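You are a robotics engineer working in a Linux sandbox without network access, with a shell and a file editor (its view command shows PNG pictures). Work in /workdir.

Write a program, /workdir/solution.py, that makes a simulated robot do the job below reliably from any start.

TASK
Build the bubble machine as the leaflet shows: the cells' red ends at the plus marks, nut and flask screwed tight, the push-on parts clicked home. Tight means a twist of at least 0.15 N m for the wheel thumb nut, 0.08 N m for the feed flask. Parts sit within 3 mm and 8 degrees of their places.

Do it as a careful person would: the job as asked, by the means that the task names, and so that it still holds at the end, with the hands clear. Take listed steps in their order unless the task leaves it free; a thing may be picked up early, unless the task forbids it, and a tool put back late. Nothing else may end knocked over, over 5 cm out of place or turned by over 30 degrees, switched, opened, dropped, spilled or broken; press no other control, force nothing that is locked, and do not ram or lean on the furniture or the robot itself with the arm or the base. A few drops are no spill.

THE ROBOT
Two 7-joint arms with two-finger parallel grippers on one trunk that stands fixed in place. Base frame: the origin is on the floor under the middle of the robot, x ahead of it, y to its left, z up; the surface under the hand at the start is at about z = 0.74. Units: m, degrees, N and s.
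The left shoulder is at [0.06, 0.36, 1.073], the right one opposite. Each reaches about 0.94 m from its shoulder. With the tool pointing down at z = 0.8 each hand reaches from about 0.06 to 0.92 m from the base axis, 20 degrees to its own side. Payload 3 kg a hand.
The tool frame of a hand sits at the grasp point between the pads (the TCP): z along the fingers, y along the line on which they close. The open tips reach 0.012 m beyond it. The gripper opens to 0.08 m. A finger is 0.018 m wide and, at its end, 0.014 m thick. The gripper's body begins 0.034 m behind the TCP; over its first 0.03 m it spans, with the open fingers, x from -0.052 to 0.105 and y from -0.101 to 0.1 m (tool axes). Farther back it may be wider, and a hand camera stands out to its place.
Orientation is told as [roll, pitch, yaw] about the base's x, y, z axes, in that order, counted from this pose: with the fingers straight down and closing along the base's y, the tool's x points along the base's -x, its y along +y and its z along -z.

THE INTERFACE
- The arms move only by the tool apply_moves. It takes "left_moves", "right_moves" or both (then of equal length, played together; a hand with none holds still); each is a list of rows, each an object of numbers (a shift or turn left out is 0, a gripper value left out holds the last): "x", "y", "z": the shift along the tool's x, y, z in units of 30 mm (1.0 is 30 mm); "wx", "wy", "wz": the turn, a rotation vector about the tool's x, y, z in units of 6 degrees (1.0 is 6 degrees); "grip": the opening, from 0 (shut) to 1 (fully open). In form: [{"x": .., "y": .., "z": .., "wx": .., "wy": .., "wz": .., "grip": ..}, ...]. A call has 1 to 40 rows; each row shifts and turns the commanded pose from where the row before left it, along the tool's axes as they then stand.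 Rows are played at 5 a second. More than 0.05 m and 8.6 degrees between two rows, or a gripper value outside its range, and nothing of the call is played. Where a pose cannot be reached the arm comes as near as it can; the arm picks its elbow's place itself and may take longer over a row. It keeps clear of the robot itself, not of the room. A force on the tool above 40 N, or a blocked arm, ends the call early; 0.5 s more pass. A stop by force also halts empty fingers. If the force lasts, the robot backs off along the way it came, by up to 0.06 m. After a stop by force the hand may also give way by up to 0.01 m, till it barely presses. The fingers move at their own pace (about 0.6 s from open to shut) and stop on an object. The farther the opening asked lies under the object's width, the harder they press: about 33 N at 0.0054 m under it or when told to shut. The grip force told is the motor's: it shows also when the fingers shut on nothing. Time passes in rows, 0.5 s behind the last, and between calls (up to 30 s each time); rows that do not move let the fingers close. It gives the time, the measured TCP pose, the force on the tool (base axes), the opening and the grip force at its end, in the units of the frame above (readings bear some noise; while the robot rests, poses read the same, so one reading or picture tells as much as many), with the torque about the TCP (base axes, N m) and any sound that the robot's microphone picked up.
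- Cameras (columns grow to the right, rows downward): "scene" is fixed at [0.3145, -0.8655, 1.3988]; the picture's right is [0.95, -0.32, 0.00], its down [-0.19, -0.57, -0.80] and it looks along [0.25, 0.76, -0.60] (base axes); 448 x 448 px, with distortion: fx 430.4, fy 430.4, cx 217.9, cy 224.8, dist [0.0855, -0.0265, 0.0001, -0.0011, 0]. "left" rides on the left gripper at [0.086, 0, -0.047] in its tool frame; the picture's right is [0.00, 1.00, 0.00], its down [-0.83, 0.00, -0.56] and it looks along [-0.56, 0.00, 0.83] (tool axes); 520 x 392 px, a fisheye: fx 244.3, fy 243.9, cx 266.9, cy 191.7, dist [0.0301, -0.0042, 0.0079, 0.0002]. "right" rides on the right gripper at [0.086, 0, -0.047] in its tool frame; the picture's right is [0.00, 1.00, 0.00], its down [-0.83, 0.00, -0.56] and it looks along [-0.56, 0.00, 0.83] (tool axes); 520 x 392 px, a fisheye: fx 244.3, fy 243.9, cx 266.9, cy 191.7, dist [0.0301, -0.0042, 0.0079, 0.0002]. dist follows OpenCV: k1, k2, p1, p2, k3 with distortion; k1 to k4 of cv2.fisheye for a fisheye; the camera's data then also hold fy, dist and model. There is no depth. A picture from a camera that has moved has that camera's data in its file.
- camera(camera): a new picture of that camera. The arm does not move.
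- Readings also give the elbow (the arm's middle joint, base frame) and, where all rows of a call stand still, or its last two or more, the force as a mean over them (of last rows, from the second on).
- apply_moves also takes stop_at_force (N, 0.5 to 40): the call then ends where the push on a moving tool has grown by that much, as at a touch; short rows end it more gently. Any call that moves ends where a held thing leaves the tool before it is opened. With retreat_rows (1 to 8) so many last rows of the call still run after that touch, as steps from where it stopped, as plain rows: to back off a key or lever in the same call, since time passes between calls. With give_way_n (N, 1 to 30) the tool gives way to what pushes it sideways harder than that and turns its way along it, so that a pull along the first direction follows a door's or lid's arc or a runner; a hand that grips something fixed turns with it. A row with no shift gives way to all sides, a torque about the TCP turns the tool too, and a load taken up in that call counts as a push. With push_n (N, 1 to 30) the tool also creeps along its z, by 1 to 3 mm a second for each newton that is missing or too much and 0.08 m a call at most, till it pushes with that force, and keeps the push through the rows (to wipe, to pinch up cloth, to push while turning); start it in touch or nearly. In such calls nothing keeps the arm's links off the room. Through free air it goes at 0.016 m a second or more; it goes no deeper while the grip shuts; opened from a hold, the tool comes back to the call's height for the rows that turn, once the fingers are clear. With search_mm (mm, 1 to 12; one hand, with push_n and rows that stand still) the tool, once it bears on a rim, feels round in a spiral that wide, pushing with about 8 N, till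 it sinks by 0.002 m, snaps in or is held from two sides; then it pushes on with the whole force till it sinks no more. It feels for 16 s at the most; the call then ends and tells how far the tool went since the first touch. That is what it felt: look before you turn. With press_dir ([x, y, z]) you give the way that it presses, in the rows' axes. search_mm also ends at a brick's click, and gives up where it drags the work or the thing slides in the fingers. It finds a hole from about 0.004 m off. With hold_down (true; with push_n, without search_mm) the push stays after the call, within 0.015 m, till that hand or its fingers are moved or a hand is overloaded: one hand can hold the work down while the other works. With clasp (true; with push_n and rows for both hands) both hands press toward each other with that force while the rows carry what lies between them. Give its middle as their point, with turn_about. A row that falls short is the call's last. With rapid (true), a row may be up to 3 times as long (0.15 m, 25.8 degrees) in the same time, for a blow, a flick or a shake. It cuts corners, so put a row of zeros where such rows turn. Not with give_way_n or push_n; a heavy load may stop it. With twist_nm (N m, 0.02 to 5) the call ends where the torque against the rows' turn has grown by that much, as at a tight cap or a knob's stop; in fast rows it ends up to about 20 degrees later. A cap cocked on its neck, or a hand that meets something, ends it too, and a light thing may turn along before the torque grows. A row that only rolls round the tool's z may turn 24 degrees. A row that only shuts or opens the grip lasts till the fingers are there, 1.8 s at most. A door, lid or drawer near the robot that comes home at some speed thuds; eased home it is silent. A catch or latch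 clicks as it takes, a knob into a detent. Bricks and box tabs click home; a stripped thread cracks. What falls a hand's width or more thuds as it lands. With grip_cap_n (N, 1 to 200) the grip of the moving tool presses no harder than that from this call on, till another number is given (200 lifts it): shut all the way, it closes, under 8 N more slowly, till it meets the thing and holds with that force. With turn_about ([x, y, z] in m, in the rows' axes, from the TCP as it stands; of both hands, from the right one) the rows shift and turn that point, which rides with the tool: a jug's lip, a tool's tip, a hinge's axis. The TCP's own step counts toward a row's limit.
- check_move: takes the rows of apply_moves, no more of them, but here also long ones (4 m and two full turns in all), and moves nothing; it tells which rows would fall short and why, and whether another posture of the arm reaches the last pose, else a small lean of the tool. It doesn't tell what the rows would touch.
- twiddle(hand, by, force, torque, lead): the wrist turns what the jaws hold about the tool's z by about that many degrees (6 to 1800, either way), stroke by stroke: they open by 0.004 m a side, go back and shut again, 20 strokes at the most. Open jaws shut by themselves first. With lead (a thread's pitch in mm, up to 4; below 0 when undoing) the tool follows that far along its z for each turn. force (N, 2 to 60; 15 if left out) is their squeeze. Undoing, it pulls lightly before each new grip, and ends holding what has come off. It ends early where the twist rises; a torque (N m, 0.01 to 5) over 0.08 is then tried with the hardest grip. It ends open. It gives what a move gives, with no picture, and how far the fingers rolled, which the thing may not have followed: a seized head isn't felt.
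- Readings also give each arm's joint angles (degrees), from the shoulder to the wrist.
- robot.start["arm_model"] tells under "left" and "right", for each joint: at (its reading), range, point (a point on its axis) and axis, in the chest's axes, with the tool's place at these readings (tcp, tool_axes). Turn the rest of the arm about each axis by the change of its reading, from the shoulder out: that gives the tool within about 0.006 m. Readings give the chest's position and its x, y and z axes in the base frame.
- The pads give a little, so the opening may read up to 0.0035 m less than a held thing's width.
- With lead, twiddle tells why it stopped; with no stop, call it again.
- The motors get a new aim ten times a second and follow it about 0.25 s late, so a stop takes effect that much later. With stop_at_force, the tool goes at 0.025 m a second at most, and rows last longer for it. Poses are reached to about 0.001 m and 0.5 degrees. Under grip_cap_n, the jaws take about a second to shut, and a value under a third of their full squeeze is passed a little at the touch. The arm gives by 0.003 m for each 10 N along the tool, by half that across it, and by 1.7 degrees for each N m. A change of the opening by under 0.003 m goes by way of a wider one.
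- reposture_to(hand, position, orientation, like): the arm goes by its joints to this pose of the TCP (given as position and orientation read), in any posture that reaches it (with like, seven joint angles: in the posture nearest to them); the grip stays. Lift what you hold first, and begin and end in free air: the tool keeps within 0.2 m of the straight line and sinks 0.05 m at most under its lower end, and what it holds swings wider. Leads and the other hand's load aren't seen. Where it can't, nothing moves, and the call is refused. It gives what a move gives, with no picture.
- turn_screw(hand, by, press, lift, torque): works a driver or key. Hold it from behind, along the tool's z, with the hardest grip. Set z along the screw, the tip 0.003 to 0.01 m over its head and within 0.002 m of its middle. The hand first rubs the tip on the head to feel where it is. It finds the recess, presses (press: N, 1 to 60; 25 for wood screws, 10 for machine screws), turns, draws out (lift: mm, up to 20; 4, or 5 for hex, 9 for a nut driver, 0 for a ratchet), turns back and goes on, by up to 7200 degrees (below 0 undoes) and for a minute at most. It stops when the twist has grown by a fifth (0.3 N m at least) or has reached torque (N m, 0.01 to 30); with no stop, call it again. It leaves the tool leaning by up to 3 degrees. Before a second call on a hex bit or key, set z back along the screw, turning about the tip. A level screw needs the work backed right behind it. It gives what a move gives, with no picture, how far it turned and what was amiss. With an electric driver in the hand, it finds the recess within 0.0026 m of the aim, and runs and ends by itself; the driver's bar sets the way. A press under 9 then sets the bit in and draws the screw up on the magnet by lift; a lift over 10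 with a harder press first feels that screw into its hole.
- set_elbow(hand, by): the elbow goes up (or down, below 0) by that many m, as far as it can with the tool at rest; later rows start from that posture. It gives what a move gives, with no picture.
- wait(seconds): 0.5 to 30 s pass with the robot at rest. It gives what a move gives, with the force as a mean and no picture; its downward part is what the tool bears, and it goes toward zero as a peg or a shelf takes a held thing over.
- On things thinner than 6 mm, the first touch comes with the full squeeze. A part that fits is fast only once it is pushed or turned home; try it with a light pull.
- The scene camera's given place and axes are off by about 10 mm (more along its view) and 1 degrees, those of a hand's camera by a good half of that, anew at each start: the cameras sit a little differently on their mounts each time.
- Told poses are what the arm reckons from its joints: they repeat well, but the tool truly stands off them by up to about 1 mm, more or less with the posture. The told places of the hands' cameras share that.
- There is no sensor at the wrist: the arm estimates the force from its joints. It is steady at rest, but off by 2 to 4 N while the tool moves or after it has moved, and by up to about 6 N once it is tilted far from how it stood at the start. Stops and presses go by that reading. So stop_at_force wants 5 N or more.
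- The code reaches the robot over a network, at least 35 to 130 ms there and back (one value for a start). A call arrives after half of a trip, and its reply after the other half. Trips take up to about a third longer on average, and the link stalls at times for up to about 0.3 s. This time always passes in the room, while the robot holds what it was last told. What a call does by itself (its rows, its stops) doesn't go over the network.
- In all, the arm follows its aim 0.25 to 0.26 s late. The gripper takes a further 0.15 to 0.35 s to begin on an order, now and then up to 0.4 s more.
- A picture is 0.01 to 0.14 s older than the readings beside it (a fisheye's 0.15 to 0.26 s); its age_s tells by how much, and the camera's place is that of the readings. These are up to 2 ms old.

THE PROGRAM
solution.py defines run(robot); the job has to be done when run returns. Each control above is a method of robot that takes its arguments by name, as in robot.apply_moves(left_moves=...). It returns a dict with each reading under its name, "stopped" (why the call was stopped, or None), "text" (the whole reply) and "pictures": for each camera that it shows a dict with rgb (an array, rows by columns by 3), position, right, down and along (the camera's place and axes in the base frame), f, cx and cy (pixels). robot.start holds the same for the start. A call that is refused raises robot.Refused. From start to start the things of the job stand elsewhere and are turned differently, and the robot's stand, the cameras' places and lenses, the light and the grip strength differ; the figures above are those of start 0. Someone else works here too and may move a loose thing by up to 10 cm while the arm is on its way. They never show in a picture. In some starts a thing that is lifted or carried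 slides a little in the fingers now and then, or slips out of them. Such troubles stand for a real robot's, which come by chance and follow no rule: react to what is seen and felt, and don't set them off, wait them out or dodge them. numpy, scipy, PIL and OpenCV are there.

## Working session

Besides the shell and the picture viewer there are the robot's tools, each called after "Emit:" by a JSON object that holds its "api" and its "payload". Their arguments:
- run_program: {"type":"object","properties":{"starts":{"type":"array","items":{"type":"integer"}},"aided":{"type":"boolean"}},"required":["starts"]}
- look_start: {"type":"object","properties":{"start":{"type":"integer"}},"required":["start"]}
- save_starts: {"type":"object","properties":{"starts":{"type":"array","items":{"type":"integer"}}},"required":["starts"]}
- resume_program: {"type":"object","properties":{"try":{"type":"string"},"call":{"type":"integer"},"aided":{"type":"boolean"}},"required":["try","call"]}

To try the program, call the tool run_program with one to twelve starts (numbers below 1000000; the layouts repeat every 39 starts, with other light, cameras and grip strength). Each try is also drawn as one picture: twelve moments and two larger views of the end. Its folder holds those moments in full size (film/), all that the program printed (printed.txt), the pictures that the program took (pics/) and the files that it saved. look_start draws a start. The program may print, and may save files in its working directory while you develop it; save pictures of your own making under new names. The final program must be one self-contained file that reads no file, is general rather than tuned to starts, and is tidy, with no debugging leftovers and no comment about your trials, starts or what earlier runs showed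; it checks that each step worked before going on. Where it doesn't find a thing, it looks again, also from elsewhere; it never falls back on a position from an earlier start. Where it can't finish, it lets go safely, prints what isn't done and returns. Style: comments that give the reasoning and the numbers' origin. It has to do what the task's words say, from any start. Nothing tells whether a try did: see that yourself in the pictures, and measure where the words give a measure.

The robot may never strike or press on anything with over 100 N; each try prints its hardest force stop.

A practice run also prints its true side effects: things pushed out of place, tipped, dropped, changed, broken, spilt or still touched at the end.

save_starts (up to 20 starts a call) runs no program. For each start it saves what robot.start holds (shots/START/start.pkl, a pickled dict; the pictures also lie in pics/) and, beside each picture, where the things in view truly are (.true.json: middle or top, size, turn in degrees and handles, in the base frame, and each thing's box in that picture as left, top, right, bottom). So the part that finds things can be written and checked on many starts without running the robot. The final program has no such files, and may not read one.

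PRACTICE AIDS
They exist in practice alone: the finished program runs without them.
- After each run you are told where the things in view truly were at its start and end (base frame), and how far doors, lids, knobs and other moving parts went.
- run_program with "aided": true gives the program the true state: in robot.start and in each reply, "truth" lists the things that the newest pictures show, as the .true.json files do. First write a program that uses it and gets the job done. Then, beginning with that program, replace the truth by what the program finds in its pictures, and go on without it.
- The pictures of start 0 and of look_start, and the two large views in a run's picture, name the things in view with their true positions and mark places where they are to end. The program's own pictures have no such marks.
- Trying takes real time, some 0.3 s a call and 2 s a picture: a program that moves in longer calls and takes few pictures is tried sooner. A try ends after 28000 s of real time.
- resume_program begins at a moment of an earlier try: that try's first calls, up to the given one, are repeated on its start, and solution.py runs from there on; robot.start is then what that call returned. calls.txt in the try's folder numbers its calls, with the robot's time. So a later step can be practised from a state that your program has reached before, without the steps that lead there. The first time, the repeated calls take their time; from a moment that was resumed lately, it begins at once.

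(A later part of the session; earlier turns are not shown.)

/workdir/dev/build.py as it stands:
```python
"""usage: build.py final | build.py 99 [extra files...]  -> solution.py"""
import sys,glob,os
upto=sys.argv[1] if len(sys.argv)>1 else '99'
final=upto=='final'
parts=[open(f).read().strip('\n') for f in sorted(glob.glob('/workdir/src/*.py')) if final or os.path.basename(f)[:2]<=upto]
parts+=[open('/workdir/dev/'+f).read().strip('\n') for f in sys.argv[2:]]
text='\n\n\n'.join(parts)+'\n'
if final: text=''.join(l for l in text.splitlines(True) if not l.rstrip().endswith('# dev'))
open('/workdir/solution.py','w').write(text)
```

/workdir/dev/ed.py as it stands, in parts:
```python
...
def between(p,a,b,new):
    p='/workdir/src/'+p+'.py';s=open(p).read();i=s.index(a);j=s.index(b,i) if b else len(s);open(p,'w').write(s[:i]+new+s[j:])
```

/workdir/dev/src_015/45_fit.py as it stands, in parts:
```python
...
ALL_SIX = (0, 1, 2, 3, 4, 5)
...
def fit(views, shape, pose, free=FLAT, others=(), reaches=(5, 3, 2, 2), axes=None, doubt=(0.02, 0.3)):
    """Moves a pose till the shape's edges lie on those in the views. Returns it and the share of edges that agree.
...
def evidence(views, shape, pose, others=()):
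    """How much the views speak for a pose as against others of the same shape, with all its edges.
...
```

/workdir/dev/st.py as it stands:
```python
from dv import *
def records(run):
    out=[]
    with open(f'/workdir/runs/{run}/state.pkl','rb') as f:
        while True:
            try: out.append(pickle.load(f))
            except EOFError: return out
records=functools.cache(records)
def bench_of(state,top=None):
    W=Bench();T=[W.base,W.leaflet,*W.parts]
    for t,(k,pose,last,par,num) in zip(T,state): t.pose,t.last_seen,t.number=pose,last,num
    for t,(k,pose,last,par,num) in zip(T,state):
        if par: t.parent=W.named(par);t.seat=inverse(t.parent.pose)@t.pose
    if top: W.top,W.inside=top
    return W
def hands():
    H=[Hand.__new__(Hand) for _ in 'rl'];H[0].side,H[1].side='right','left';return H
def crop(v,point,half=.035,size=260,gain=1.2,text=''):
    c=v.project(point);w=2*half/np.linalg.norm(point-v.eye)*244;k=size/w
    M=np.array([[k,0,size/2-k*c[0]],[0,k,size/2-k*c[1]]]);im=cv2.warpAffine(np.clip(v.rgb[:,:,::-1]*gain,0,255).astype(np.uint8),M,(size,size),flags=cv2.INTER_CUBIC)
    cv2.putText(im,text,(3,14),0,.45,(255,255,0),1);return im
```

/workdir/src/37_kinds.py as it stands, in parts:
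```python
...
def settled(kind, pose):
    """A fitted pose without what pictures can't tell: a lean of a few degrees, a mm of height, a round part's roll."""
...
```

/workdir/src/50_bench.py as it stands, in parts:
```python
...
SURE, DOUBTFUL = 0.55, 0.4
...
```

```bash
cd /workdir && cat src/37_kinds.py; cat src/65_plan.py
```

```text
# ---------------------------------------------------------------- the parts and the leaflet's steps

@dataclasses.dataclass(frozen=True)
class Kind:
    """What the robot knows of one sort of part. Lengths are in mm, in the part's frame."""

    name: str
    paint: str                  # the paint to look for first
    repeat: int                 # it looks and fits the same after this turn about its z; 0 for a round part
    rests: tuple                # the ways it may lie, from the one it is mounted in to the farthest from that
    grip: tuple = (0, 0, 0)     # where the TCP goes to mount it
    width: float = 0.0          # what the fingers then close on
    depth: float = 0.0          # how far it slides home from where it may first touch the machine
    across: tuple = (0,)        # the yaws of the tool that suit the grip, apart from the part's own repeats
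    snaps: bool = False         # whether it is a push-on part that clicks home
    lead: float = 0.0           # how far a screwed part sinks in one turn,
    torque: float = 0.0         # and the N m to tighten it with: a third more than the task asks
    squeeze: float = 30.0       # N: just under the gripper's full force, and half of that for foam


# A way to lie is the lean of a part's z and its roll about that; the odd ones follow from the shapes' hulls.
UPRIGHT, ON_SIDE, ON_FLANK, ON_END, UPSIDE_DOWN = (0, 0), (90, 0), (90, 90), (90, 180), (180, 0)
# The fingertips reach 12 mm beyond the TCP, so each grip is high enough for them to clear what lies below.
KINDS = {
    "cell": Kind("battery cell", "green", 0, (ON_SIDE, UPRIGHT), (-6.5, 0, 25), 13.6, 11.5, (0, 180)),
    "knob": Kind("speed knob", "black", 0, (UPRIGHT, ON_SIDE, UPSIDE_DOWN), (0, 0, 15), 22, 11.5, snaps=True),
    "cover": Kind("battery cover", "white", 180, (UPRIGHT, ON_END, ON_FLANK, UPSIDE_DOWN), (0, 0, 16), 31.6, 14,
                  snaps=True),
    "gearbox": Kind("wheel gearbox", "yellow", 180, (UPRIGHT, ON_SIDE, ON_FLANK, (107, 0)), (0, 0, 59), 18, 11,
                    (0, 30, 60, 90, 120, 150)),
    "motor": Kind("fan motor", "steel", 0, (UPRIGHT, ON_SIDE), (0, 0, 26), 24, 11.5, snaps=True),
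    "fan": Kind("fan", "orange", 72, (UPRIGHT, (129, 20)), (0, 0, 25.5), 15.4, 12, (0, 18, 36, 54), snaps=True),
    "dish": Kind("drip dish", "blue", 0, (UPRIGHT, ON_SIDE, UPSIDE_DOWN), (0, 0, 24), 52, 5.5),
    "duct": Kind("air duct", "teal", 0, (UPRIGHT, ON_SIDE, UPSIDE_DOWN), (0, 0, 50), 57, 50, snaps=True),
    "wick": Kind("foam wick", "olive", 0, (UPRIGHT, ON_SIDE), (0, 0, 48), 26, 9.5, squeeze=15),
    "hub": Kind("wheel hub", "white", 60, (UPRIGHT, UPSIDE_DOWN), (0, 0, 19), 21.8, 33),
    "wand": Kind("bubble wand", "pink", 360, (UPRIGHT, ON_END, (90, 101), (90, -101), (169, 0)), (2, 0, 14), 14, 13,
                 (0, 180)),
    "nut": Kind("wheel thumb nut", "red", 0, (UPRIGHT, UPSIDE_DOWN), (0, 0, 17.5), 27, 15, lead=1, torque=0.2),
    "arm": Kind("feed arm", "grey", 360, (UPRIGHT, ON_END, (90, 96), (90, -96), UPSIDE_DOWN), (0, 0, 14.5), 17.8, 12,
                (0, 180), snaps=True),
    "flask": Kind("feed flask", "sky", 0, (UPRIGHT, ON_SIDE, UPSIDE_DOWN), (0, 0, 50), 34, 12, lead=3, torque=0.11),
    "stand": Kind("flask stand", "wood", 90, (UPRIGHT,)),
    "rack": Kind("cell rack", "wood", 180, (UPRIGHT,)),
}


def tipped(way):
    """The turn that makes an upright part lie one way."""
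    return frame(axes=turn("y", way[0]) @ turn("z", way[1]))


def resting(kind, way, x, y, yaw):
    """The pose of a thing that touches the table lying one way, with its middle over x, y."""
    shape, pose = SHAPES[kind], tipped(way)
    middle = carry(pose, shape.middle)
    lowest = carry(pose, shape.crease_points)[:, 2].min() if way[0] else 0
    return upright(x, y, TABLE_Z, yaw) @ shifted(pose, -np.array([middle[0], middle[1], lowest]))


def resting_poses(kind, ways, x, y):
    """All the poses that it may have there, 12 degrees apart."""
    return [resting(kind, way, x, y, yaw) for way in ways
            for yaw in range(0, 360 if way[0] % 180 else KINDS[kind].repeat or 1, 12)]


def end_over_end(kind, pose):
    """A pose turned over about the part's middle."""
    middle = SHAPES[kind].middle
    return pose @ frame(middle, turn("x", 180)) @ frame(-middle)


def settled(kind, pose):
    """A fitted pose without what pictures can't tell: a lean of a few degrees, a mm of height, a round part's roll."""
    lean, shape = lean_of(pose), SHAPES[kind]
    if kind == "wick" and lean > 96:                # both of its ends are alike
        return settled(kind, end_over_end(kind, pose))
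    if lean > 174:
        return end_over_end(kind, settled(kind, end_over_end(kind, pose)))
    middle, bearing = carry(pose, shape.middle), math.degrees(math.atan2(pose[1, 2], pose[0, 2]))
    if lean < 6:
        level = frame(middle, turn("z", yaw_of(pose))) @ frame(-shape.middle)
        return level if level[2, 3] > TABLE_Z + 2.5 * MM else upright(*level[:2, 3], TABLE_Z, yaw_of(pose))
    if kind == "cell" and abs(lean - 90) < 3 and middle[2] < TABLE_Z + 16 * MM:
        level = resting(kind, ON_SIDE, *middle[:2], bearing)
        return raised(level, RACK_TOP * MM if middle[2] - level[2, 3] > RACK_TOP / 2 * MM else 0)
    if not KINDS[kind].repeat:
        pose = frame(middle, turn("z", bearing) @ turn("y", lean)) @ frame(-shape.middle)
    return raised(pose, max(0, TABLE_Z - carry(pose, shape.crease_points)[:, 2].min()))


def misfit(kind, pose, seat):
    """How a part's middle lies from its place at a seat, in mm, and by how many degrees it is turned from it."""
    middle, repeat, local = SHAPES[kind].middle, KINDS[kind].repeat, inverse(seat) @ pose
    return ((carry(pose, middle) - carry(seat, middle)) / MM,
            math.hypot(lean_of(local), wrap(yaw_of(local), repeat) if repeat else 0))


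def caught_in(kind, pose, seat):
    """Whether a part has dropped into a seat, even if it hangs askew there."""
    x, y, z = (pose - seat)[:3, 3] / MM
    return math.hypot(x, y) < 3 and z < KINDS[kind].depth and lean_of(inverse(seat) @ pose) < 20


def mounting_plan():
    """The leaflet's steps in their order: the sort of part, what it goes on, and the seats there that take one each."""
    def seat(x, y, z, yaw=0.0):
        return upright(x * MM, y * MM, z * MM, yaw)

    # A cell's z points to its red end, and the plus marks are at the post's side.
    return [("cell", "base", [seat(x - 25, CELL_ROW, DECK + 7) @ tipped(ON_SIDE) for x in CELLS_AT]),
            ("knob", "base", [seat(KNOB_AT, CELL_ROW, DECK)]),
            ("cover", "base", [seat(np.mean(CELLS_AT), CELL_ROW, DECK)]),
            ("gearbox", "base", [seat(GEARBOX_AT, WHEEL_ROW, DECK)]),
            ("motor", "base", [seat(MOTOR_AT, WHEEL_ROW, DECK)]),
            ("fan", "base", [seat(MOTOR_AT, WHEEL_ROW, DECK + 26)]),
            ("dish", "base", [seat(DISH_AT, WHEEL_ROW, DECK)]),
            ("duct", "base", [seat(MOTOR_AT, WHEEL_ROW, DECK)]),
            ("wick", "dish", [seat(0, 0, 4)]),
            ("hub", "gearbox", [seat(0, 0, 58)]),
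            ("wand", "hub", [seat(0, 0, 3.5, 60 * k) @ seat(PIN_CIRCLE, 0, 0) for k in range(6)]),
            ("nut", "hub", [seat(0, 0, 18)]),
            ("arm", "base", [seat(POST_AT, WHEEL_ROW, 92, 180)]),
            ("flask", "arm", [seat(CUP_AT, 0, 4)])]
# ---------------------------------------------------------------- planning

FINGERTIPS = 12.0           # mm beyond the TCP
# The plays, in mm, by which the fingers open wider than a part, best first: to take a part its place is known to a mm
# or two, to leave it exactly.
TAKING, LEAVING = (22, 14, 8), (14, 9, 5)
DETOUR = 10.0               # the cost of setting a part down on the way; the same as that of only 1.2 mm of room
DEAD_END = 20 * DETOUR      # and that of a place from which no way on is known


@functools.lru_cache
def hand_boxes(width, opening):
    """The hand in mm as boxes that run back without end: x from and to, |y| from and to, and the foremost z.

    The fingers' boxes cover their way from the opening to the width of what they close on.
    """
    return np.array([(-9, 9, width / 2, opening / 2 + 14.5, FINGERTIPS), (-10, 10, width / 2, opening / 2 + 19, -7),
                     (-11, 11, width / 2, opening / 2 + 27, -13), (-23, 23, 0, 104, -34), (-32, 32, 0, 104, -66),
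                     (-53, -23, 0, 17, -44), (23, 70, 0, 8, -62), (68, 105, 0, 17, -47), (-90, 90, 0, 90, -105)], float)


def room(tool, points, width=0.0, opening=FULL_OPENING):
    """How many mm the hand keeps from the points as it comes in along its own z; below 0 it would hit them."""
    local = carry(inverse(tool), points) / MM
    local = local[(local[:, 2] < FINGERTIPS + 0.5) & (abs(local[:, :2]) < 150).all(axis=1)]
    x, y, z = local[:, :1], abs(local[:, 1:2]), local[:, 2:]
    x0, x1, y0, y1, z1 = hand_boxes(width, opening).T
    out = np.stack([np.maximum(x0 - x, x - x1), np.maximum(np.where(y0 > 0, y0, -99) - y, y - y1), z - z1])
    return float((np.linalg.norm(np.maximum(out, 0), axis=0) + np.minimum(out.max(axis=0), 0)).min(initial=45))


def over_table(tool, opening):
    """How many mm the hand's lowest corner is over the table."""
    x0, x1, _, y, z = hand_boxes(0, opening).T
    up_x, up_y, up_z, height = tool[2]
    return (height - TABLE_Z) / MM + (np.minimum(up_x * x0, up_x * x1) - abs(up_y) * y + up_z * z).min()


@dataclasses.dataclass(eq=False)
class Stop:
    """A pose of the tool where it takes or leaves a part, with the opening there and the loose parts in the way."""

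    cost: float
    tool: np.ndarray
    opening: float = 0.0
    room: float = 0.0               # mm
    blockers: tuple = ()


@dataclasses.dataclass(eq=False)
class Grasp:
    """A way to hold a part, and how the part is set on the table from there."""

    hold: np.ndarray                # the part's pose in the tool's frame
    width: float
    released: np.ndarray = None     # its pose over the origin as it is let go, which may lean,
    rest: np.ndarray = None         # and as it then comes to lie
    cost: float = 0.0


@dataclasses.dataclass(eq=False)
class Errand:
    """A way to carry a part: by which hand, how it is held, from where, and to which seat or place on the table."""

    hand: Hand
    part: Thing
    grasp: Grasp
    take: Stop
    leave: Stop
    number: int = None          # the seat's number in its step; None for the table

    @property
    def end(self):
        return self.leave.tool @ self.grasp.hold

    @property
    def cost(self):
        return self.take.cost + self.leave.cost + DETOUR * (self.number is None)

    @property
    def blockers(self):
        return self.take.blockers + self.leave.blockers


def by_cost(options):
    """The options that will do, cheapest first."""
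    return sorted((option for option in options if option.cost < math.inf), key=lambda option: option.cost)


@functools.cache
def repeats(kind):
    """The turns about its own z that leave a part as it was. A cell's would roll the hand over, so it has none."""
    step = 360 if kind == "cell" else KINDS[kind].repeat or 15
    return np.array([upright(0, 0, 0, yaw) for yaw in range(0, 360, step)])


def usable(tool):
    """Whether the hand leans by no more than 62 degrees: beyond that the wrist would come down among the things."""
    return tool[2, 2] < -0.47


def pinches(shape, axes, pitches):
    """Where the fingers hold a shape as they close along the y of some axes: (tool's pose in its frame, width, cost).

    They need two faces square to the pads and opposite each other, and must pass nothing wider on their way in.
    """
    half, far = int(shape.radius / MM) + 12, 100
    x, z = np.meshgrid(*[np.arange(-half, half + 1) * MM] * 2)
    # Maps of a mm a cell: how far the shape stands out toward each finger, and its width where it can be held.
    maps, square = [], True
    for way in (axes[:, 1], -axes[:, 1]):
        rays = unit(np.outer(x, axes[:, 0]) + np.outer(z, axes[:, 2]) - far * way)
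        depth, _, normal = shape.cast(np.eye(4), shape.middle + far * way, rays)
        maps.append(np.maximum((far - depth) / MM, -99))
        square &= abs(normal @ way) > 0.985
    maps.append(np.where(square & (sum(maps) < FULL_OPENING - TAKING[-1]), sum(maps), -99))
    maps = np.stack(maps, axis=-1).reshape(*x.shape, 3).astype(np.float32)
    for pitch in pitches:
        turned = cv2.warpAffine(maps, cv2.getRotationMatrix2D((half, half), -pitch, 1), x.shape,
                                flags=cv2.INTER_NEAREST, borderMode=cv2.BORDER_REPLICATE)
        # What lies in the way of fingers that go 2 mm astray; and the palm is 34 mm behind the TCP.
        out = cv2.dilate(turned, np.ones((48, 23)), anchor=(11, 33))
        deepest = np.argmax(turned[..., 0].max(axis=1) > -99) + 32
        for bite in (1, 3, 6, 12):          # by how many mm the hold lies inside the pads' edges
            side = 9 - min(bite + 1, 6)
            widths = cv2.dilate(turned[..., 2], np.ones((21 - bite, 2 * side + 1)), anchor=(side, 8))
            holds = ((widths > 2) & (widths > out[..., 0] + out[..., 1] - 1))[:deepest + 1]
            holds[:, (np.arange(x.shape[1]) - half) % 5 > 0] = False
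            for row, column in np.argwhere(holds[1:] & ~holds[:-1]) + (1, 0):
                at = np.array([column - half, (out[row, column, 0] - out[row, column, 1]) / 2, row - half])
                # Held far from its middle or by something thin, a part may swing round in the fingers.
                width = round(widths[row, column])
                cost = 8 / bite + math.hypot(at[0], at[2] + FINGERTIPS - bite) / 40 + 6 / width
                yield frame(shape.middle, axes @ turn("y", pitch)) @ frame(at * MM), width, cost


def releases(name, across):
    """The ways to let a part go on the table with the fingers closed along one of its axes: (cost, released, rest).

    It may lean about that axis and fall to rest by itself. The share of its toppling angle that is safe grows with
    that angle, since a tall part would swing over to its other side where a flat one just falls flat.
    """
    kind, shape, options = KINDS[name], SHAPES[name], []
    for (rank, (lean, roll)), half in itertools.product(enumerate(kind.rests), (0, 180)):
        rest = resting(name, (lean, roll + half), 0, 0, 0)
        if half and kind.repeat not in (0, 180) or abs(rest[2, :3] @ across) > 0.2:
            continue
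        options.append((2 * DETOUR * rank, rest, rest))
        for side in (-1, 1):
            poses = [rest @ nudge(np.r_[0, 0, 0, side * math.radians(angle) * across]) for angle in range(91)]
            # It falls back for as long as leaning lifts its middle; the first 5 degrees pass over the model's bumps.
            heights = [np.mean(z) - np.min(z) for z in (carry(pose, shape.skin)[:, 2] for pose in poses)]
            topples = 5 + np.argmax(np.diff(heights[5:], append=0) < 0)
            safe = topples ** 2 // 90
            for angle in (*range(safe, 3, -7), *range(safe + 7, topples, 7)):
                released = raised(poses[angle], TABLE_Z - carry(poses[angle], shape.skin)[:, 2].min())
                options.append((2 * DETOUR * rank + 1 + angle / 15 + 5 * DETOUR * (angle > safe), released, rest))
    return sorted(options, key=lambda option: option[0])


@functools.cache
def relay_grasps(name):
    """All the grasps from which a part can be set on the table, each with its best way to do that."""
    grasps, period = [], 360 // len(repeats(name))
    ways = [(turn("z", yaw), 360) for yaw in range(0, period, 15)] + [(turn("x", roll), period) for roll in (90, -90)]
    for axes, pitches in ways:
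        options = releases(name, axes[:, 1])
        for tool, width, cost in pinches(SHAPES[name], axes, np.arange(0, pitches, 7.5) if options else ()):
            for more, released, rest in options:
                if usable(released @ tool) and over_table(released @ tool, width + LEAVING[-1]) > 1:
                    grasps.append(Grasp(inverse(tool), width, released, rest, cost + more))
                    break
    return by_cost(grasps)


class Planner:
    """Finds the ways to carry one part among the other things, in the end to one of its numbered seats."""

    def __init__(self, hands, bench, part, seats=None, foresee=False):
        """With foresee, the machine is taken to be built as far as it will be at the part's turn."""
        self.hands, self.bench, self.part, self.kind = hands, bench, part, KINDS[part.kind]
        self.machine = bench.machine(part.kind)
        self.others = self.survey(bench.things([part]))
        seats = seats or dict(enumerate(ghost.pose for ghost in self.machine if ghost.kind == part.kind))
        # A part that has dropped into a seat stays there: pulled by its far end, it would jam and lift what it sits on.
        self.caught = {number: seat for number, seat in seats.items()
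                       if part.pose is not None and caught_in(part.kind, part.pose, seat)}
        seats = self.caught or seats
        # The ways to finish: by which hand, with which grasp, at which Stop and seat. The hand is upright then.
        self.endings, rest = [], resting(part.kind, self.kind.rests[0], 0, 0, 0)
        for hand, yaw, number in itertools.product(hands, self.kind.across, seats):
            tool = frame(np.array(self.kind.grip) * MM, rest[:3, :3].T @ turn("z", yaw) @ HAND_DOWN)
            grasp = Grasp(inverse(tool), self.kind.width, rest, rest)
            leave = self.best_stop(hand, seats[number], grasp, LEAVING)
            if leave.cost < math.inf:
                self.endings.append((hand, grasp, leave, number))
        if foresee:
            self.others += self.survey(self.machine)

    @staticmethod
    def survey(things):
        """Each of some things with its middle and the points of its surface."""
        return [(thing, thing.middle, carry(thing.pose, thing.shape.skin)) for thing in things]

    def rate(self, hand, tool, width, plays):
        """A pose as a Stop with the best of the plays. Its cost grows as the room shrinks toward the errors of a mm."""
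        best = Stop(math.inf, tool)
        if over_table(tool, width + plays[-1]) <= 1 or (strain := hand.strain(tool)) == math.inf:
            return best
        # What has gone wrong once is tried another way, if there is one.
        strain += DETOUR / 2 * sum(off < 8 * MM and turned < 25 for off, turned in
                                   (gap(tool, failure) for failure in self.bench.failures))
        near = [(thing, points) for thing, middle, points in self.others
                if np.linalg.norm(middle - tool[:3, 3]) < 0.2 + thing.shape.radius]
        for rank, play in enumerate(plays):
            opening = min(width + play, FULL_OPENING)
            if strain + rank < best.cost and over_table(tool, opening) > 1:
                rooms = {thing: room(tool, points, width, opening) for thing, points in near}
                blockers = tuple(thing for thing in rooms if thing.loose and rooms[thing] < 2)
                free = min((rooms[thing] for thing in rooms if thing not in blockers), default=45)
                cost = strain + rank + 12 / free + DETOUR * len(blockers) if free > 0.8 else math.inf
                if cost < best.cost:
                    best = Stop(cost, tool, opening, free, blockers)
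        return best

    def tools(self, pose, grasp):
        """The tool's poses for a grasp on the part, with that turned in any way that leaves it the same."""
        return [tool for tool in pose @ repeats(self.part.kind) @ inverse(grasp.hold) if usable(tool)]

    def best_stop(self, hand, pose, grasp, plays):
        """The cheapest Stop for a grasp on the part at a pose; its cost is endless where there is none."""
        stops = by_cost(self.rate(hand, tool, grasp.width, plays) for tool in self.tools(pose, grasp))
        return stops[0] if stops else Stop(math.inf, pose @ inverse(grasp.hold))

    def mountings(self):
        """The errands that take the part straight to a seat."""
        plays = LEAVING if self.caught else TAKING
        for hand, grasp, leave, number in self.endings:
            yield Errand(hand, self.part, grasp, self.best_stop(hand, self.part.pose, grasp, plays), leave, number)

    def spots(self, hand, count=8):
        """The best (cost, point) to set the part down: with room and table round it, in reach now and at its turn.

        The hand's body passes over what is lower than 44 mm, and needs 115 mm beside what is taller.
        """
        top, radius = self.bench.top, self.part.shape.radius
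        cloud = np.concatenate([points for _, _, points in self.others + self.survey(self.machine)])
        tall = cloud[(cloud[:, 2] > TABLE_Z + 0.044) | (self.part.shape.high[2] > 0.051)]
        near, near_tall = (KDTree(points[:, :2]).query(top[:, :2])[0] for points in (cloud, tall))
        out = {one: np.linalg.norm((top - SHOULDERS[one.side])[:, :2], axis=1) for one in self.hands}
        far = np.maximum(out[hand], np.min([out[one] for one, *_ in self.endings or [(hand,)]], axis=0))
        way = np.linalg.norm(top - self.part.middle, axis=1)
        costs = (100 * np.maximum(0, radius + 0.04 - near) + 60 * np.maximum(0, 0.115 - near_tall)
                 + 100 * np.maximum(0, far - 0.75) + 50 * np.maximum(0, 0.12 - self.bench.inside) + 2 * way)
        costs[(near < radius + 0.012) | (way < 0.05)] = math.inf
        while count and costs.min() < math.inf:
            point, count = top[costs.argmin()], count - 1
            yield costs.min(), point
            costs[np.linalg.norm(top - point, axis=1) < 0.05] = math.inf

    def sequels(self, rest):
        """The ways to take the part up again from a rest over the origin: (cost of what follows, hand, tool's pose)."""
        relays = ((2 * DETOUR + grasp.cost, hand, tool) for grasp in relay_grasps(self.part.kind)
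                  for tool in self.tools(rest, grasp) if over_table(tool, grasp.width + TAKING[-1]) > 1
                  for hand in self.hands)
        endings = [(leave.cost, hand, tool) for hand, grasp, leave, _ in self.endings
                   for tool in self.tools(rest, grasp)]
        return [*endings, *itertools.islice(relays, 16)]

    def set_down(self, hand, grasp, take):
        """The best errand that sets the part down at a free spot from one grasp."""
        sequels, best = self.sequels(grasp.rest), Stop(math.inf, take.tool)
        least = min([DEAD_END, *(more for more, _, _ in sequels)])
        for (cost, (x, y, _)), yaw in itertools.product(self.spots(hand), range(0, 360, 30)):
            place = upright(x, y, 0, yaw)
            leave = self.rate(hand, place @ grasp.released @ inverse(grasp.hold), grasp.width, LEAVING)
            if not leave.blockers and leave.cost + cost + least < best.cost:
                leave.cost += cost + min([DEAD_END, *(more + one.strain(place @ tool) for more, one, tool in sequels)])
                best = min(best, leave, key=lambda stop: stop.cost)
        return Errand(hand, self.part, grasp, take, best)

    def relays(self, count=4):
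        """The errands that set the part down elsewhere, from each hand's best few grasps that aren't alike."""
        for hand in self.hands:
            takes = []
            for grasp in relay_grasps(self.part.kind):
                if len(takes) >= count and takes[count - 1][0].cost < grasp.cost + 2:
                    break
                take = self.best_stop(hand, self.part.pose, grasp, TAKING)
                if take.cost < math.inf:
                    take.cost += grasp.cost + (180 - lean_of(take.tool)) / 25 + DEAD_END * bool(self.caught)
                    alike = [entry for entry in takes if gap(entry[0].tool, take.tool)[1] < 12]
                    if all(take.cost < other.cost for other, _ in alike):
                        takes = sorted([(take, grasp), *(entry for entry in takes if entry not in alike)],
                                       key=lambda entry: entry[0].cost)
            for take, grasp in takes[:count]:
                yield self.set_down(hand, grasp, take)


def first_free(errands, hands, bench):
    """The cheapest errand with nothing in its way, or one that clears the way for it; None if there is neither."""
    @functools.cache
    def clearings(blocker):
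        return by_cost(errand for errand in Planner(hands, bench, blocker).relays() if not errand.blockers)

    for errand in by_cost(errands):
        if all(map(clearings, errand.blockers)):
            return clearings(errand.blockers[0])[0] if errand.blockers else errand
    return None


def next_errand(hands, bench, parts, seats=None):
    """What to do next to get one of some like parts onto one of some seats, or else just elsewhere; or None.

    A part that lies too far out or on its side is first set down elsewhere, and so is one that stands in the way.
    """
    planners = [Planner(hands, bench, part, seats) for part in parts if part.pose is not None]
    errands = by_cost(errand for planner in planners if seats for errand in planner.mountings())
    if all(errand.take.cost > DETOUR for errand in errands):
        errands += [errand for planner in planners for errand in planner.relays()]
    return first_free(errands, hands, bench)


def in_shadow(hands, bench):
    """The parts that lie so near the machine that no hand could take them at their turn, when it has grown."""
    wheel_row = carry(bench.base.pose, np.array([(x, WHEEL_ROW, 0) for x in (MOTOR_AT, 0, POST_AT)]) * MM)
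    return [part for part in bench.things()
            if part.loose and np.linalg.norm(wheel_row - part.middle, axis=1).min() < 0.22
            and not by_cost(Planner(hands, bench, part, foresee=True).mountings())]
```

```bash
cd /workdir && for i in $(seq 1 56); do pgrep -f dev/u4.py >/dev/null || break; sleep 10; done; pgrep -f dev/u4.py; cat dev/u4.py; tail -n 40 /tmp/u4_0.txt | cut -c1-200; tail -n 40 /tmp/u4_1.txt | cut -c1-200
```

```text
10127
10129
# regression: rerun all recorded identify calls that had the true part near the spot
from st import *
import time
G['dev_finds']=lambda *a:None
part=int(sys.argv[1])
for i,run in enumerate(sorted(os.path.basename(r) for r in glob.glob('/workdir/runs/01[15]_*'))):
    if i%2!=part: continue
    for what,n,rec in records(run):
        if what!='identify' or rec['truth'] is None: continue
        if run in('015_start104','015_start103') and n>900: continue
        W=bench_of(rec['state']);t=W.parts[rec['index']];T=rec['truth']
        d=np.linalg.norm(T['centre']-rec['spot'])/MM
        V=[viewat(run,k) for k in rec['views']];O=W.bodies([t])
        old=max(((evidence(V,t.shape,p,O),p) for m,p in rec['finds'] if m>.55),key=lambda f:f[0],default=(0,None))[1]
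        W.identify(t,V,rec['spot'])
        def show(p): return 'None' if p is None else f'l{lean_of(p):.0f} e{evidence(V,t.shape,p,O):.0f} d{np.linalg.norm(carry(p,t.shape.middle)-T["centre"])/MM:.1f}'
        same=(old is None)==(t.pose is None) and (old is None or (abs(lean_of(old)-lean_of(t.pose))<3 and np.linalg.norm(carry(old,t.shape.middle)-t.middle)<1.5*MM))
        print('same' if same else 'DIFF',run,n,t.kind,T['tilt'],'spot',round(d),'| old',show(old),'| new',show(t.pose),flush=True)
same 011_start2 140 motor 90 spot 110 | old None | new None
same 011_start2 249 cell 179 spot 2 | old l90 e91 d2.2 | new l90 e86 d2.2
same 011_start2 282 wand 0 spot 1 | old l0 e498 d1.2 | new l0 e498 d1.2
same 011_start2 312 wand 169 spot 1 | old l169 e417 d1.1 | new l169 e421 d1.1
same 011_start2 344 wand 0 spot 1 | old l0 e449 d1.5 | new l0 e448 d1.6
same 011_start2 378 wand 0 spot 1 | old l0 e456 d1.3 | new l0 e452 d1.3
same 011_start2 536 wick 0 spot 2 | old l0 e168 d1.6 | new l0 e164 d1.6
same 011_start24 85 motor 0 spot 1 | old l0 e33 d0.4 | new l0 e28 d0.3
same 011_start24 115 knob 0 spot 4 | old l0 e151 d1.1 | new l0 e153 d1.1
same 011_start24 145 cell 10 spot 2 | old l90 e210 d1.5 | new l90 e203 d1.5
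same 011_start24 201 cell 2 spot 2 | old l90 e192 d1.5 | new l90 e192 d1.5
same 011_start24 266 dish 0 spot 3 | old l0 e268 d0.9 | new l0 e243 d0.9
same 011_start24 325 cover 180 spot 1 | old l180 e832 d1.1 | new l180 e829 d1.1
same 011_start24 369 cover 0 spot 1 | old l0 e404 d0.6 | new l0 e396 d0.6
same 011_start24 399 gearbox 90 spot 1 | old l90 e239 d1.2 | new l90 e239 d1.2
same 011_start24 459 wick 90 spot 0 | old l90 e166 d1.5 | new l90 e166 d1.5
same 011_start5 234 hub 0 spot 2 | old l0 e200 d1.4 | new l0 e194 d1.4
DIFF 011_start5 271 wick 90 spot 2 | old l90 e179 d2.1 | new l85 e92 d2.2
same 011_start5 358 knob 90 spot 2 | old l88 e126 d1.2 | new l91 e116 d1.4
same 011_start5 394 knob 0 spot 3 | old l0 e108 d2.1 | new l0 e107 d2.1
same 011_start5 432 cell 2 spot 0 | old l90 e200 d0.3 | new l90 e199 d0.3
same 011_start5 468 cell 106 spot 2 | old l90 e156 d1.9 | new l91 e147 d1.9
same 015_start101 177 cover 0 spot 0 | old l0 e482 d0.9 | new l0 e477 d0.9
same 015_start101 224 wick 0 spot 1 | old l0 e138 d0.8 | new l0 e139 d0.8
same 015_start101 313 gearbox 90 spot 1 | old l90 e340 d0.9 | new l90 e342 d0.9
same 015_start101 388 motor 0 spot 1 | old l0 e202 d0.6 | new l0 e203 d0.6
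same 015_start101 583 wand 4 spot 1 | old l0 e195 d1.2 | new l0 e201 d1.3
same 015_start101 633 wand 0 spot 0 | old l0 e415 d0.2 | new l0 e414 d0.2
same 015_start101 685 wand 4 spot 1 | old l0 e182 d1.2 | new l0 e182 d1.3
DIFF 015_start101 717 wand 4 spot 3 | old l18 e362 d57.9 | new l0 e53 d3.1
same 015_start101 762 wand 4 spot 4 | old l0 e156 d0.5 | new l0 e160 d0.6
same 015_start101 788 wand 4 spot 4 | old l0 e62 d3.1 | new l0 e61 d3.1
same 015_start103 74 motor 0 spot 0 | old l0 e199 d0.7 | new l0 e199 d0.7
same 015_start103 363 wand 12 spot 1 | old l12 e343 d0.6 | new l13 e338 d0.6
same 015_start103 434 wand 4 spot 1 | old l0 e144 d0.8 | new l0 e142 d0.8
same 015_start103 466 wand 0 spot 1 | old l0 e428 d50.4 | new l0 e429 d50.4
same 015_start103 509 wand 20 spot 12 | old l20 e417 d0.5 | new l20 e420 d0.5
same 015_start103 557 wand 0 spot 1 | old l0 e399 d0.8 | new l0 e399 d0.8
same 015_start103 589 wand 0 spot 1 | old l0 e483 d0.3 | new l0 e481 d0.3
same 015_start103 633 wand 16 spot 1 | old l16 e427 d0.4 | new l16 e428 d0.4
same 011_start22 553 wand 0 spot 1 | old l0 e449 d1.0 | new l0 e448 d1.0
same 011_start27 129 wick 90 spot 1 | old l91 e167 d1.5 | new l89 e171 d1.4
same 011_start27 175 wick 180 spot 1 | old l0 e167 d1.6 | new l0 e165 d1.6
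same 011_start27 294 motor 0 spot 1 | old l0 e93 d2.0 | new l0 e90 d2.0
same 011_start27 355 knob 90 spot 0 | old l90 e4 d0.5 | new l90 e-2 d0.5
same 011_start27 391 knob 0 spot 0 | old l0 e144 d0.6 | new l0 e152 d0.6
same 011_start27 503 dish 180 spot 1 | old l180 e121 d1.4 | new l180 e117 d1.3
same 011_start27 543 dish 90 spot 0 | old l91 e241 d0.7 | new l91 e245 d0.7
same 011_start27 582 dish 0 spot 1 | old l0 e452 d1.8 | new l0 e451 d1.8
same 011_start7 85 wick 90 spot 1 | old l90 e176 d0.5 | new l89 e158 d0.9
same 011_start7 147 wick 180 spot 1 | old l0 e174 d0.8 | new l0 e170 d0.8
same 011_start7 180 cell 83 spot 0 | old l90 e197 d0.5 | new l90 e192 d0.5
same 011_start7 227 wand 0 spot 32 | old None | new None
same 011_start7 267 motor 90 spot 226 | old None | new None
same 011_start7 285 motor 90 spot 353 | old None | new None
same 011_start7 313 gearbox 90 spot 1 | old l90 e364 d0.4 | new l90 e355 d0.4
same 011_start7 364 wand 0 spot 1 | old l0 e483 d0.7 | new l0 e477 d0.6
same 011_start7 423 wand 90 spot 1 | old l90 e366 d0.8 | new l90 e365 d0.8
same 011_start7 471 wand 0 spot 0 | old l0 e493 d0.1 | new l0 e485 d0.2
same 011_start7 504 knob 0 spot 2 | old l0 e208 d0.3 | new l0 e211 d0.4
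same 011_start7 532 wand 6 spot 0 | old l7 e444 d0.8 | new l7 e440 d0.8
same 015_start102 122 cell 23 spot 1 | old l90 e153 d0.6 | new l90 e153 d0.7
same 015_start102 187 wick 90 spot 1 | old l90 e153 d0.8 | new l90 e147 d0.8
same 015_start102 232 wand 0 spot 0 | old l0 e458 d0.5 | new l0 e456 d0.5
same 015_start102 444 wand 4 spot 1 | old l0 e63 d1.3 | new l0 e62 d1.3
same 015_start102 496 wand 0 spot 1 | old l0 e413 d0.8 | new l0 e417 d0.8
same 015_start102 542 wand 0 spot 1 | old l0 e458 d0.5 | new l0 e459 d0.5
same 015_start102 795 flask 67 spot 295 | old None | new None
same 015_start102 846 flask 67 spot 291 | old None | new None
same 015_start104 89 cell 135 spot 1 | old l90 e164 d1.1 | new l90 e165 d1.1
same 015_start104 174 knob 180 spot 3 | old l180 e130 d0.3 | new l180 e137 d0.3
same 015_start104 207 knob 90 spot 0 | old l91 e152 d0.4 | new l91 e155 d0.4
same 015_start104 223 motor 0 spot 1 | old l0 e144 d0.7 | new l0 e147 d0.7
same 015_start104 255 knob 0 spot 3 | old l0 e233 d0.8 | new l0 e232 d0.8
same 015_start104 271 motor 0 spot 1 | old l0 e136 d0.7 | new l0 e134 d0.7
DIFF 015_start104 489 dish 7 spot 4 | old l173 e81 d3.9 | new l7 e604 d0.4
same 015_start104 521 dish 90 spot 1 | old l90 e118 d1.5 | new l90 e113 d1.5
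same 015_start104 602 wick 0 spot 1 | old l0 e122 d0.9 | new l0 e120 d0.9
same 015_start104 650 hub 0 spot 1 | old l0 e520 d0.5 | new l0 e520 d0.5
same 015_start104 716 wand 0 spot 1 | old l0 e457 d0.4 | new l0 e455 d0.4
```

```bash
cd /workdir/dev && pkill -f dev/u4.py; cat > /tmp/e2.py <<'EOF'
from ed import *
between('50_bench','''
        def weight(pose):''','    def measure_neighbours','''        # Finds have been set level, so they first get back any slight lean.
        poses = [fit(views, thing.shape, pose, ALL_SIX, others, (3, 2, 2), doubt=(0.01, 0.2))[0]
                 for merit, pose in finds if merit > SURE]
        if poses:
            thing.pose = settled(kind, max(poses, key=lambda pose: evidence(views, thing.shape, pose, others)))

''')
EOF
PYTHONPATH=/workdir/dev python /tmp/e2.py; cd ..; grep -n "def identify" -A26 src/50_bench.py; sed -i "s#glob.glob('/workdir/runs/01\[15\]_\*')#glob.glob('/workdir/runs/'+(sys.argv[2] if len(sys.argv)>2 else '01[156]_*'))#" dev/u4.py; sed -i "s#W.identify(t,V,rec\['spot'\])#t.pose=None;W.identify(t,V,rec['spot'])#" dev/u4.py; python dev/build.py final; cat dev/st.py | head -30
(nohup python dev/u4.py 0 > /tmp/u4_0.txt 2>&1 &) ; (nohup python dev/u4.py 1 > /tmp/u4_1.txt 2>&1 &) ; sleep 540; grep -c . /tmp/u4_?.txt; grep -h DIFF /tmp/u4_?.txt
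```

```text
227:    def identify(self, thing, views, spot):
228-        """Works out from close views how a thing lies at a spot: on the table, in a seat or on other things."""
229-        others, kind = self.bodies([thing]), thing.kind
230-        starts = [[way] for pose in Traces(views, thing.shape, others).poses(spot, 4)
231-                  for way in (pose, end_over_end(kind, pose))]
232-        if spot[2] < TABLE_Z + thing.shape.radius + 0.01:
233-            starts += [resting_poses(kind, [way], *spot[:2]) for way in KINDS[kind].rests]
234-        finds = [*(self.measure(thing, views, poses, 8 * MM, may_lean=True) for poses in starts),
235-                 *self.finds_on_plate(thing, views, spot), *self.finds_on_seats(thing, views, spot, 0.025)]
236-        # Many parts have the same outline either way up, and views from above tell little of the height. So the best
237-        # find is tried again both ways and higher up, and then the inner edges decide.
238-        best = max(finds, key=lambda find: find[0])[1]
239-        finds += [self.measure(thing, views, [raised(way, rise * MM)], 4 * MM, may_lean=True)
240-                  for way in (best, end_over_end(kind, best)) for rise in (0, 3, 6)]
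241-        dev_finds(self, thing, views, spot, finds)  # dev
242-        # Finds have been set level, so they first get back any slight lean.
243-        poses = [fit(views, thing.shape, pose, ALL_SIX, others, (3, 2, 2), doubt=(0.01, 0.2))[0]
244-                 for merit, pose in finds if merit > SURE]
245-        if poses:
246-            thing.pose = settled(kind, max(poses, key=lambda pose: evidence(views, thing.shape, pose, others)))
247-
248-    def measure_neighbours(self, thing, views):
249-        """Measures the loose things round one that has been found again, since it may have pushed them."""
250-        for other in self.things([thing]):
251-            if other.loose and np.linalg.norm(other.middle - thing.middle) < 0.06 + other.shape.radius:
252-                about = frame(other.middle)
253-                turns = [about @ upright(0, 0, 0, yaw) @ inverse(about) @ other.pose for yaw in range(-36, 37, 12)]
from dv import *
def records(run):
    out=[]
    with open(f'/workdir/runs/{run}/state.pkl','rb') as f:
        while True:
            try: out.append(pickle.load(f))
            except EOFError: return out
records=functools.cache(records)
def bench_of(state,top=None):
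    W=Bench();T=[W.base,W.leaflet,*W.parts]
    for t,(k,pose,last,par,num) in zip(T,state): t.pose,t.last_seen,t.number=pose,last,num
    for t,(k,pose,last,par,num) in zip(T,state):
        if par: t.parent=W.named(par);t.seat=inverse(t.parent.pose)@t.pose
    if top: W.top,W.inside=top
    return W
def hands():
    H=[Hand.__new__(Hand) for _ in 'rl'];H[0].side,H[1].side='right','left';return H
def crop(v,point,half=.035,size=260,gain=1.2,text=''):
    c=v.project(point);w=2*half/np.linalg.norm(point-v.eye)*244;k=size/w
    M=np.array([[k,0,size/2-k*c[0]],[0,k,size/2-k*c[1]]]);im=cv2.warpAffine(np.clip(v.rgb[:,:,::-1]*gain,0,255).astype(np.uint8),M,(size,size),flags=cv2.INTER_CUBIC)
    cv2.putText(im,text,(3,14),0,.45,(255,255,0),1);return im
/tmp/u4_0.txt:68
/tmp/u4_1.txt:73
DIFF 011_start10 195 motor 90 spot 11 | old None | new l91 e181 d0.5
DIFF 011_start17 390 motor 90 spot 8 | old None | new l89 e126 d0.2
DIFF 015_start101 717 wand 4 spot 3 | old l18 e362 d57.9 | new l0 e55 d3.1
DIFF 011_start12 231 motor 90 spot 10 | old None | new l91 e176 d0.5
DIFF 011_start19 303 dish 8 spot 2 | old l15 e-22 d2.8 | new l8 e528 d0.3
DIFF 011_start22 134 motor 68 spot 7 | old None | new l69 e157 d1.1
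```

```bash
cd /workdir && python dev/build.py final && python dev/lint.py | grep -v shadows; python -c "import solution"; grep -n "dev\b\|note(" solution.py | head; cp -r src dev/src_017; md5sum solution.py
```

```text
2434 lines
8b1b88df839acfa48b0686380a0c43c9  solution.py
```

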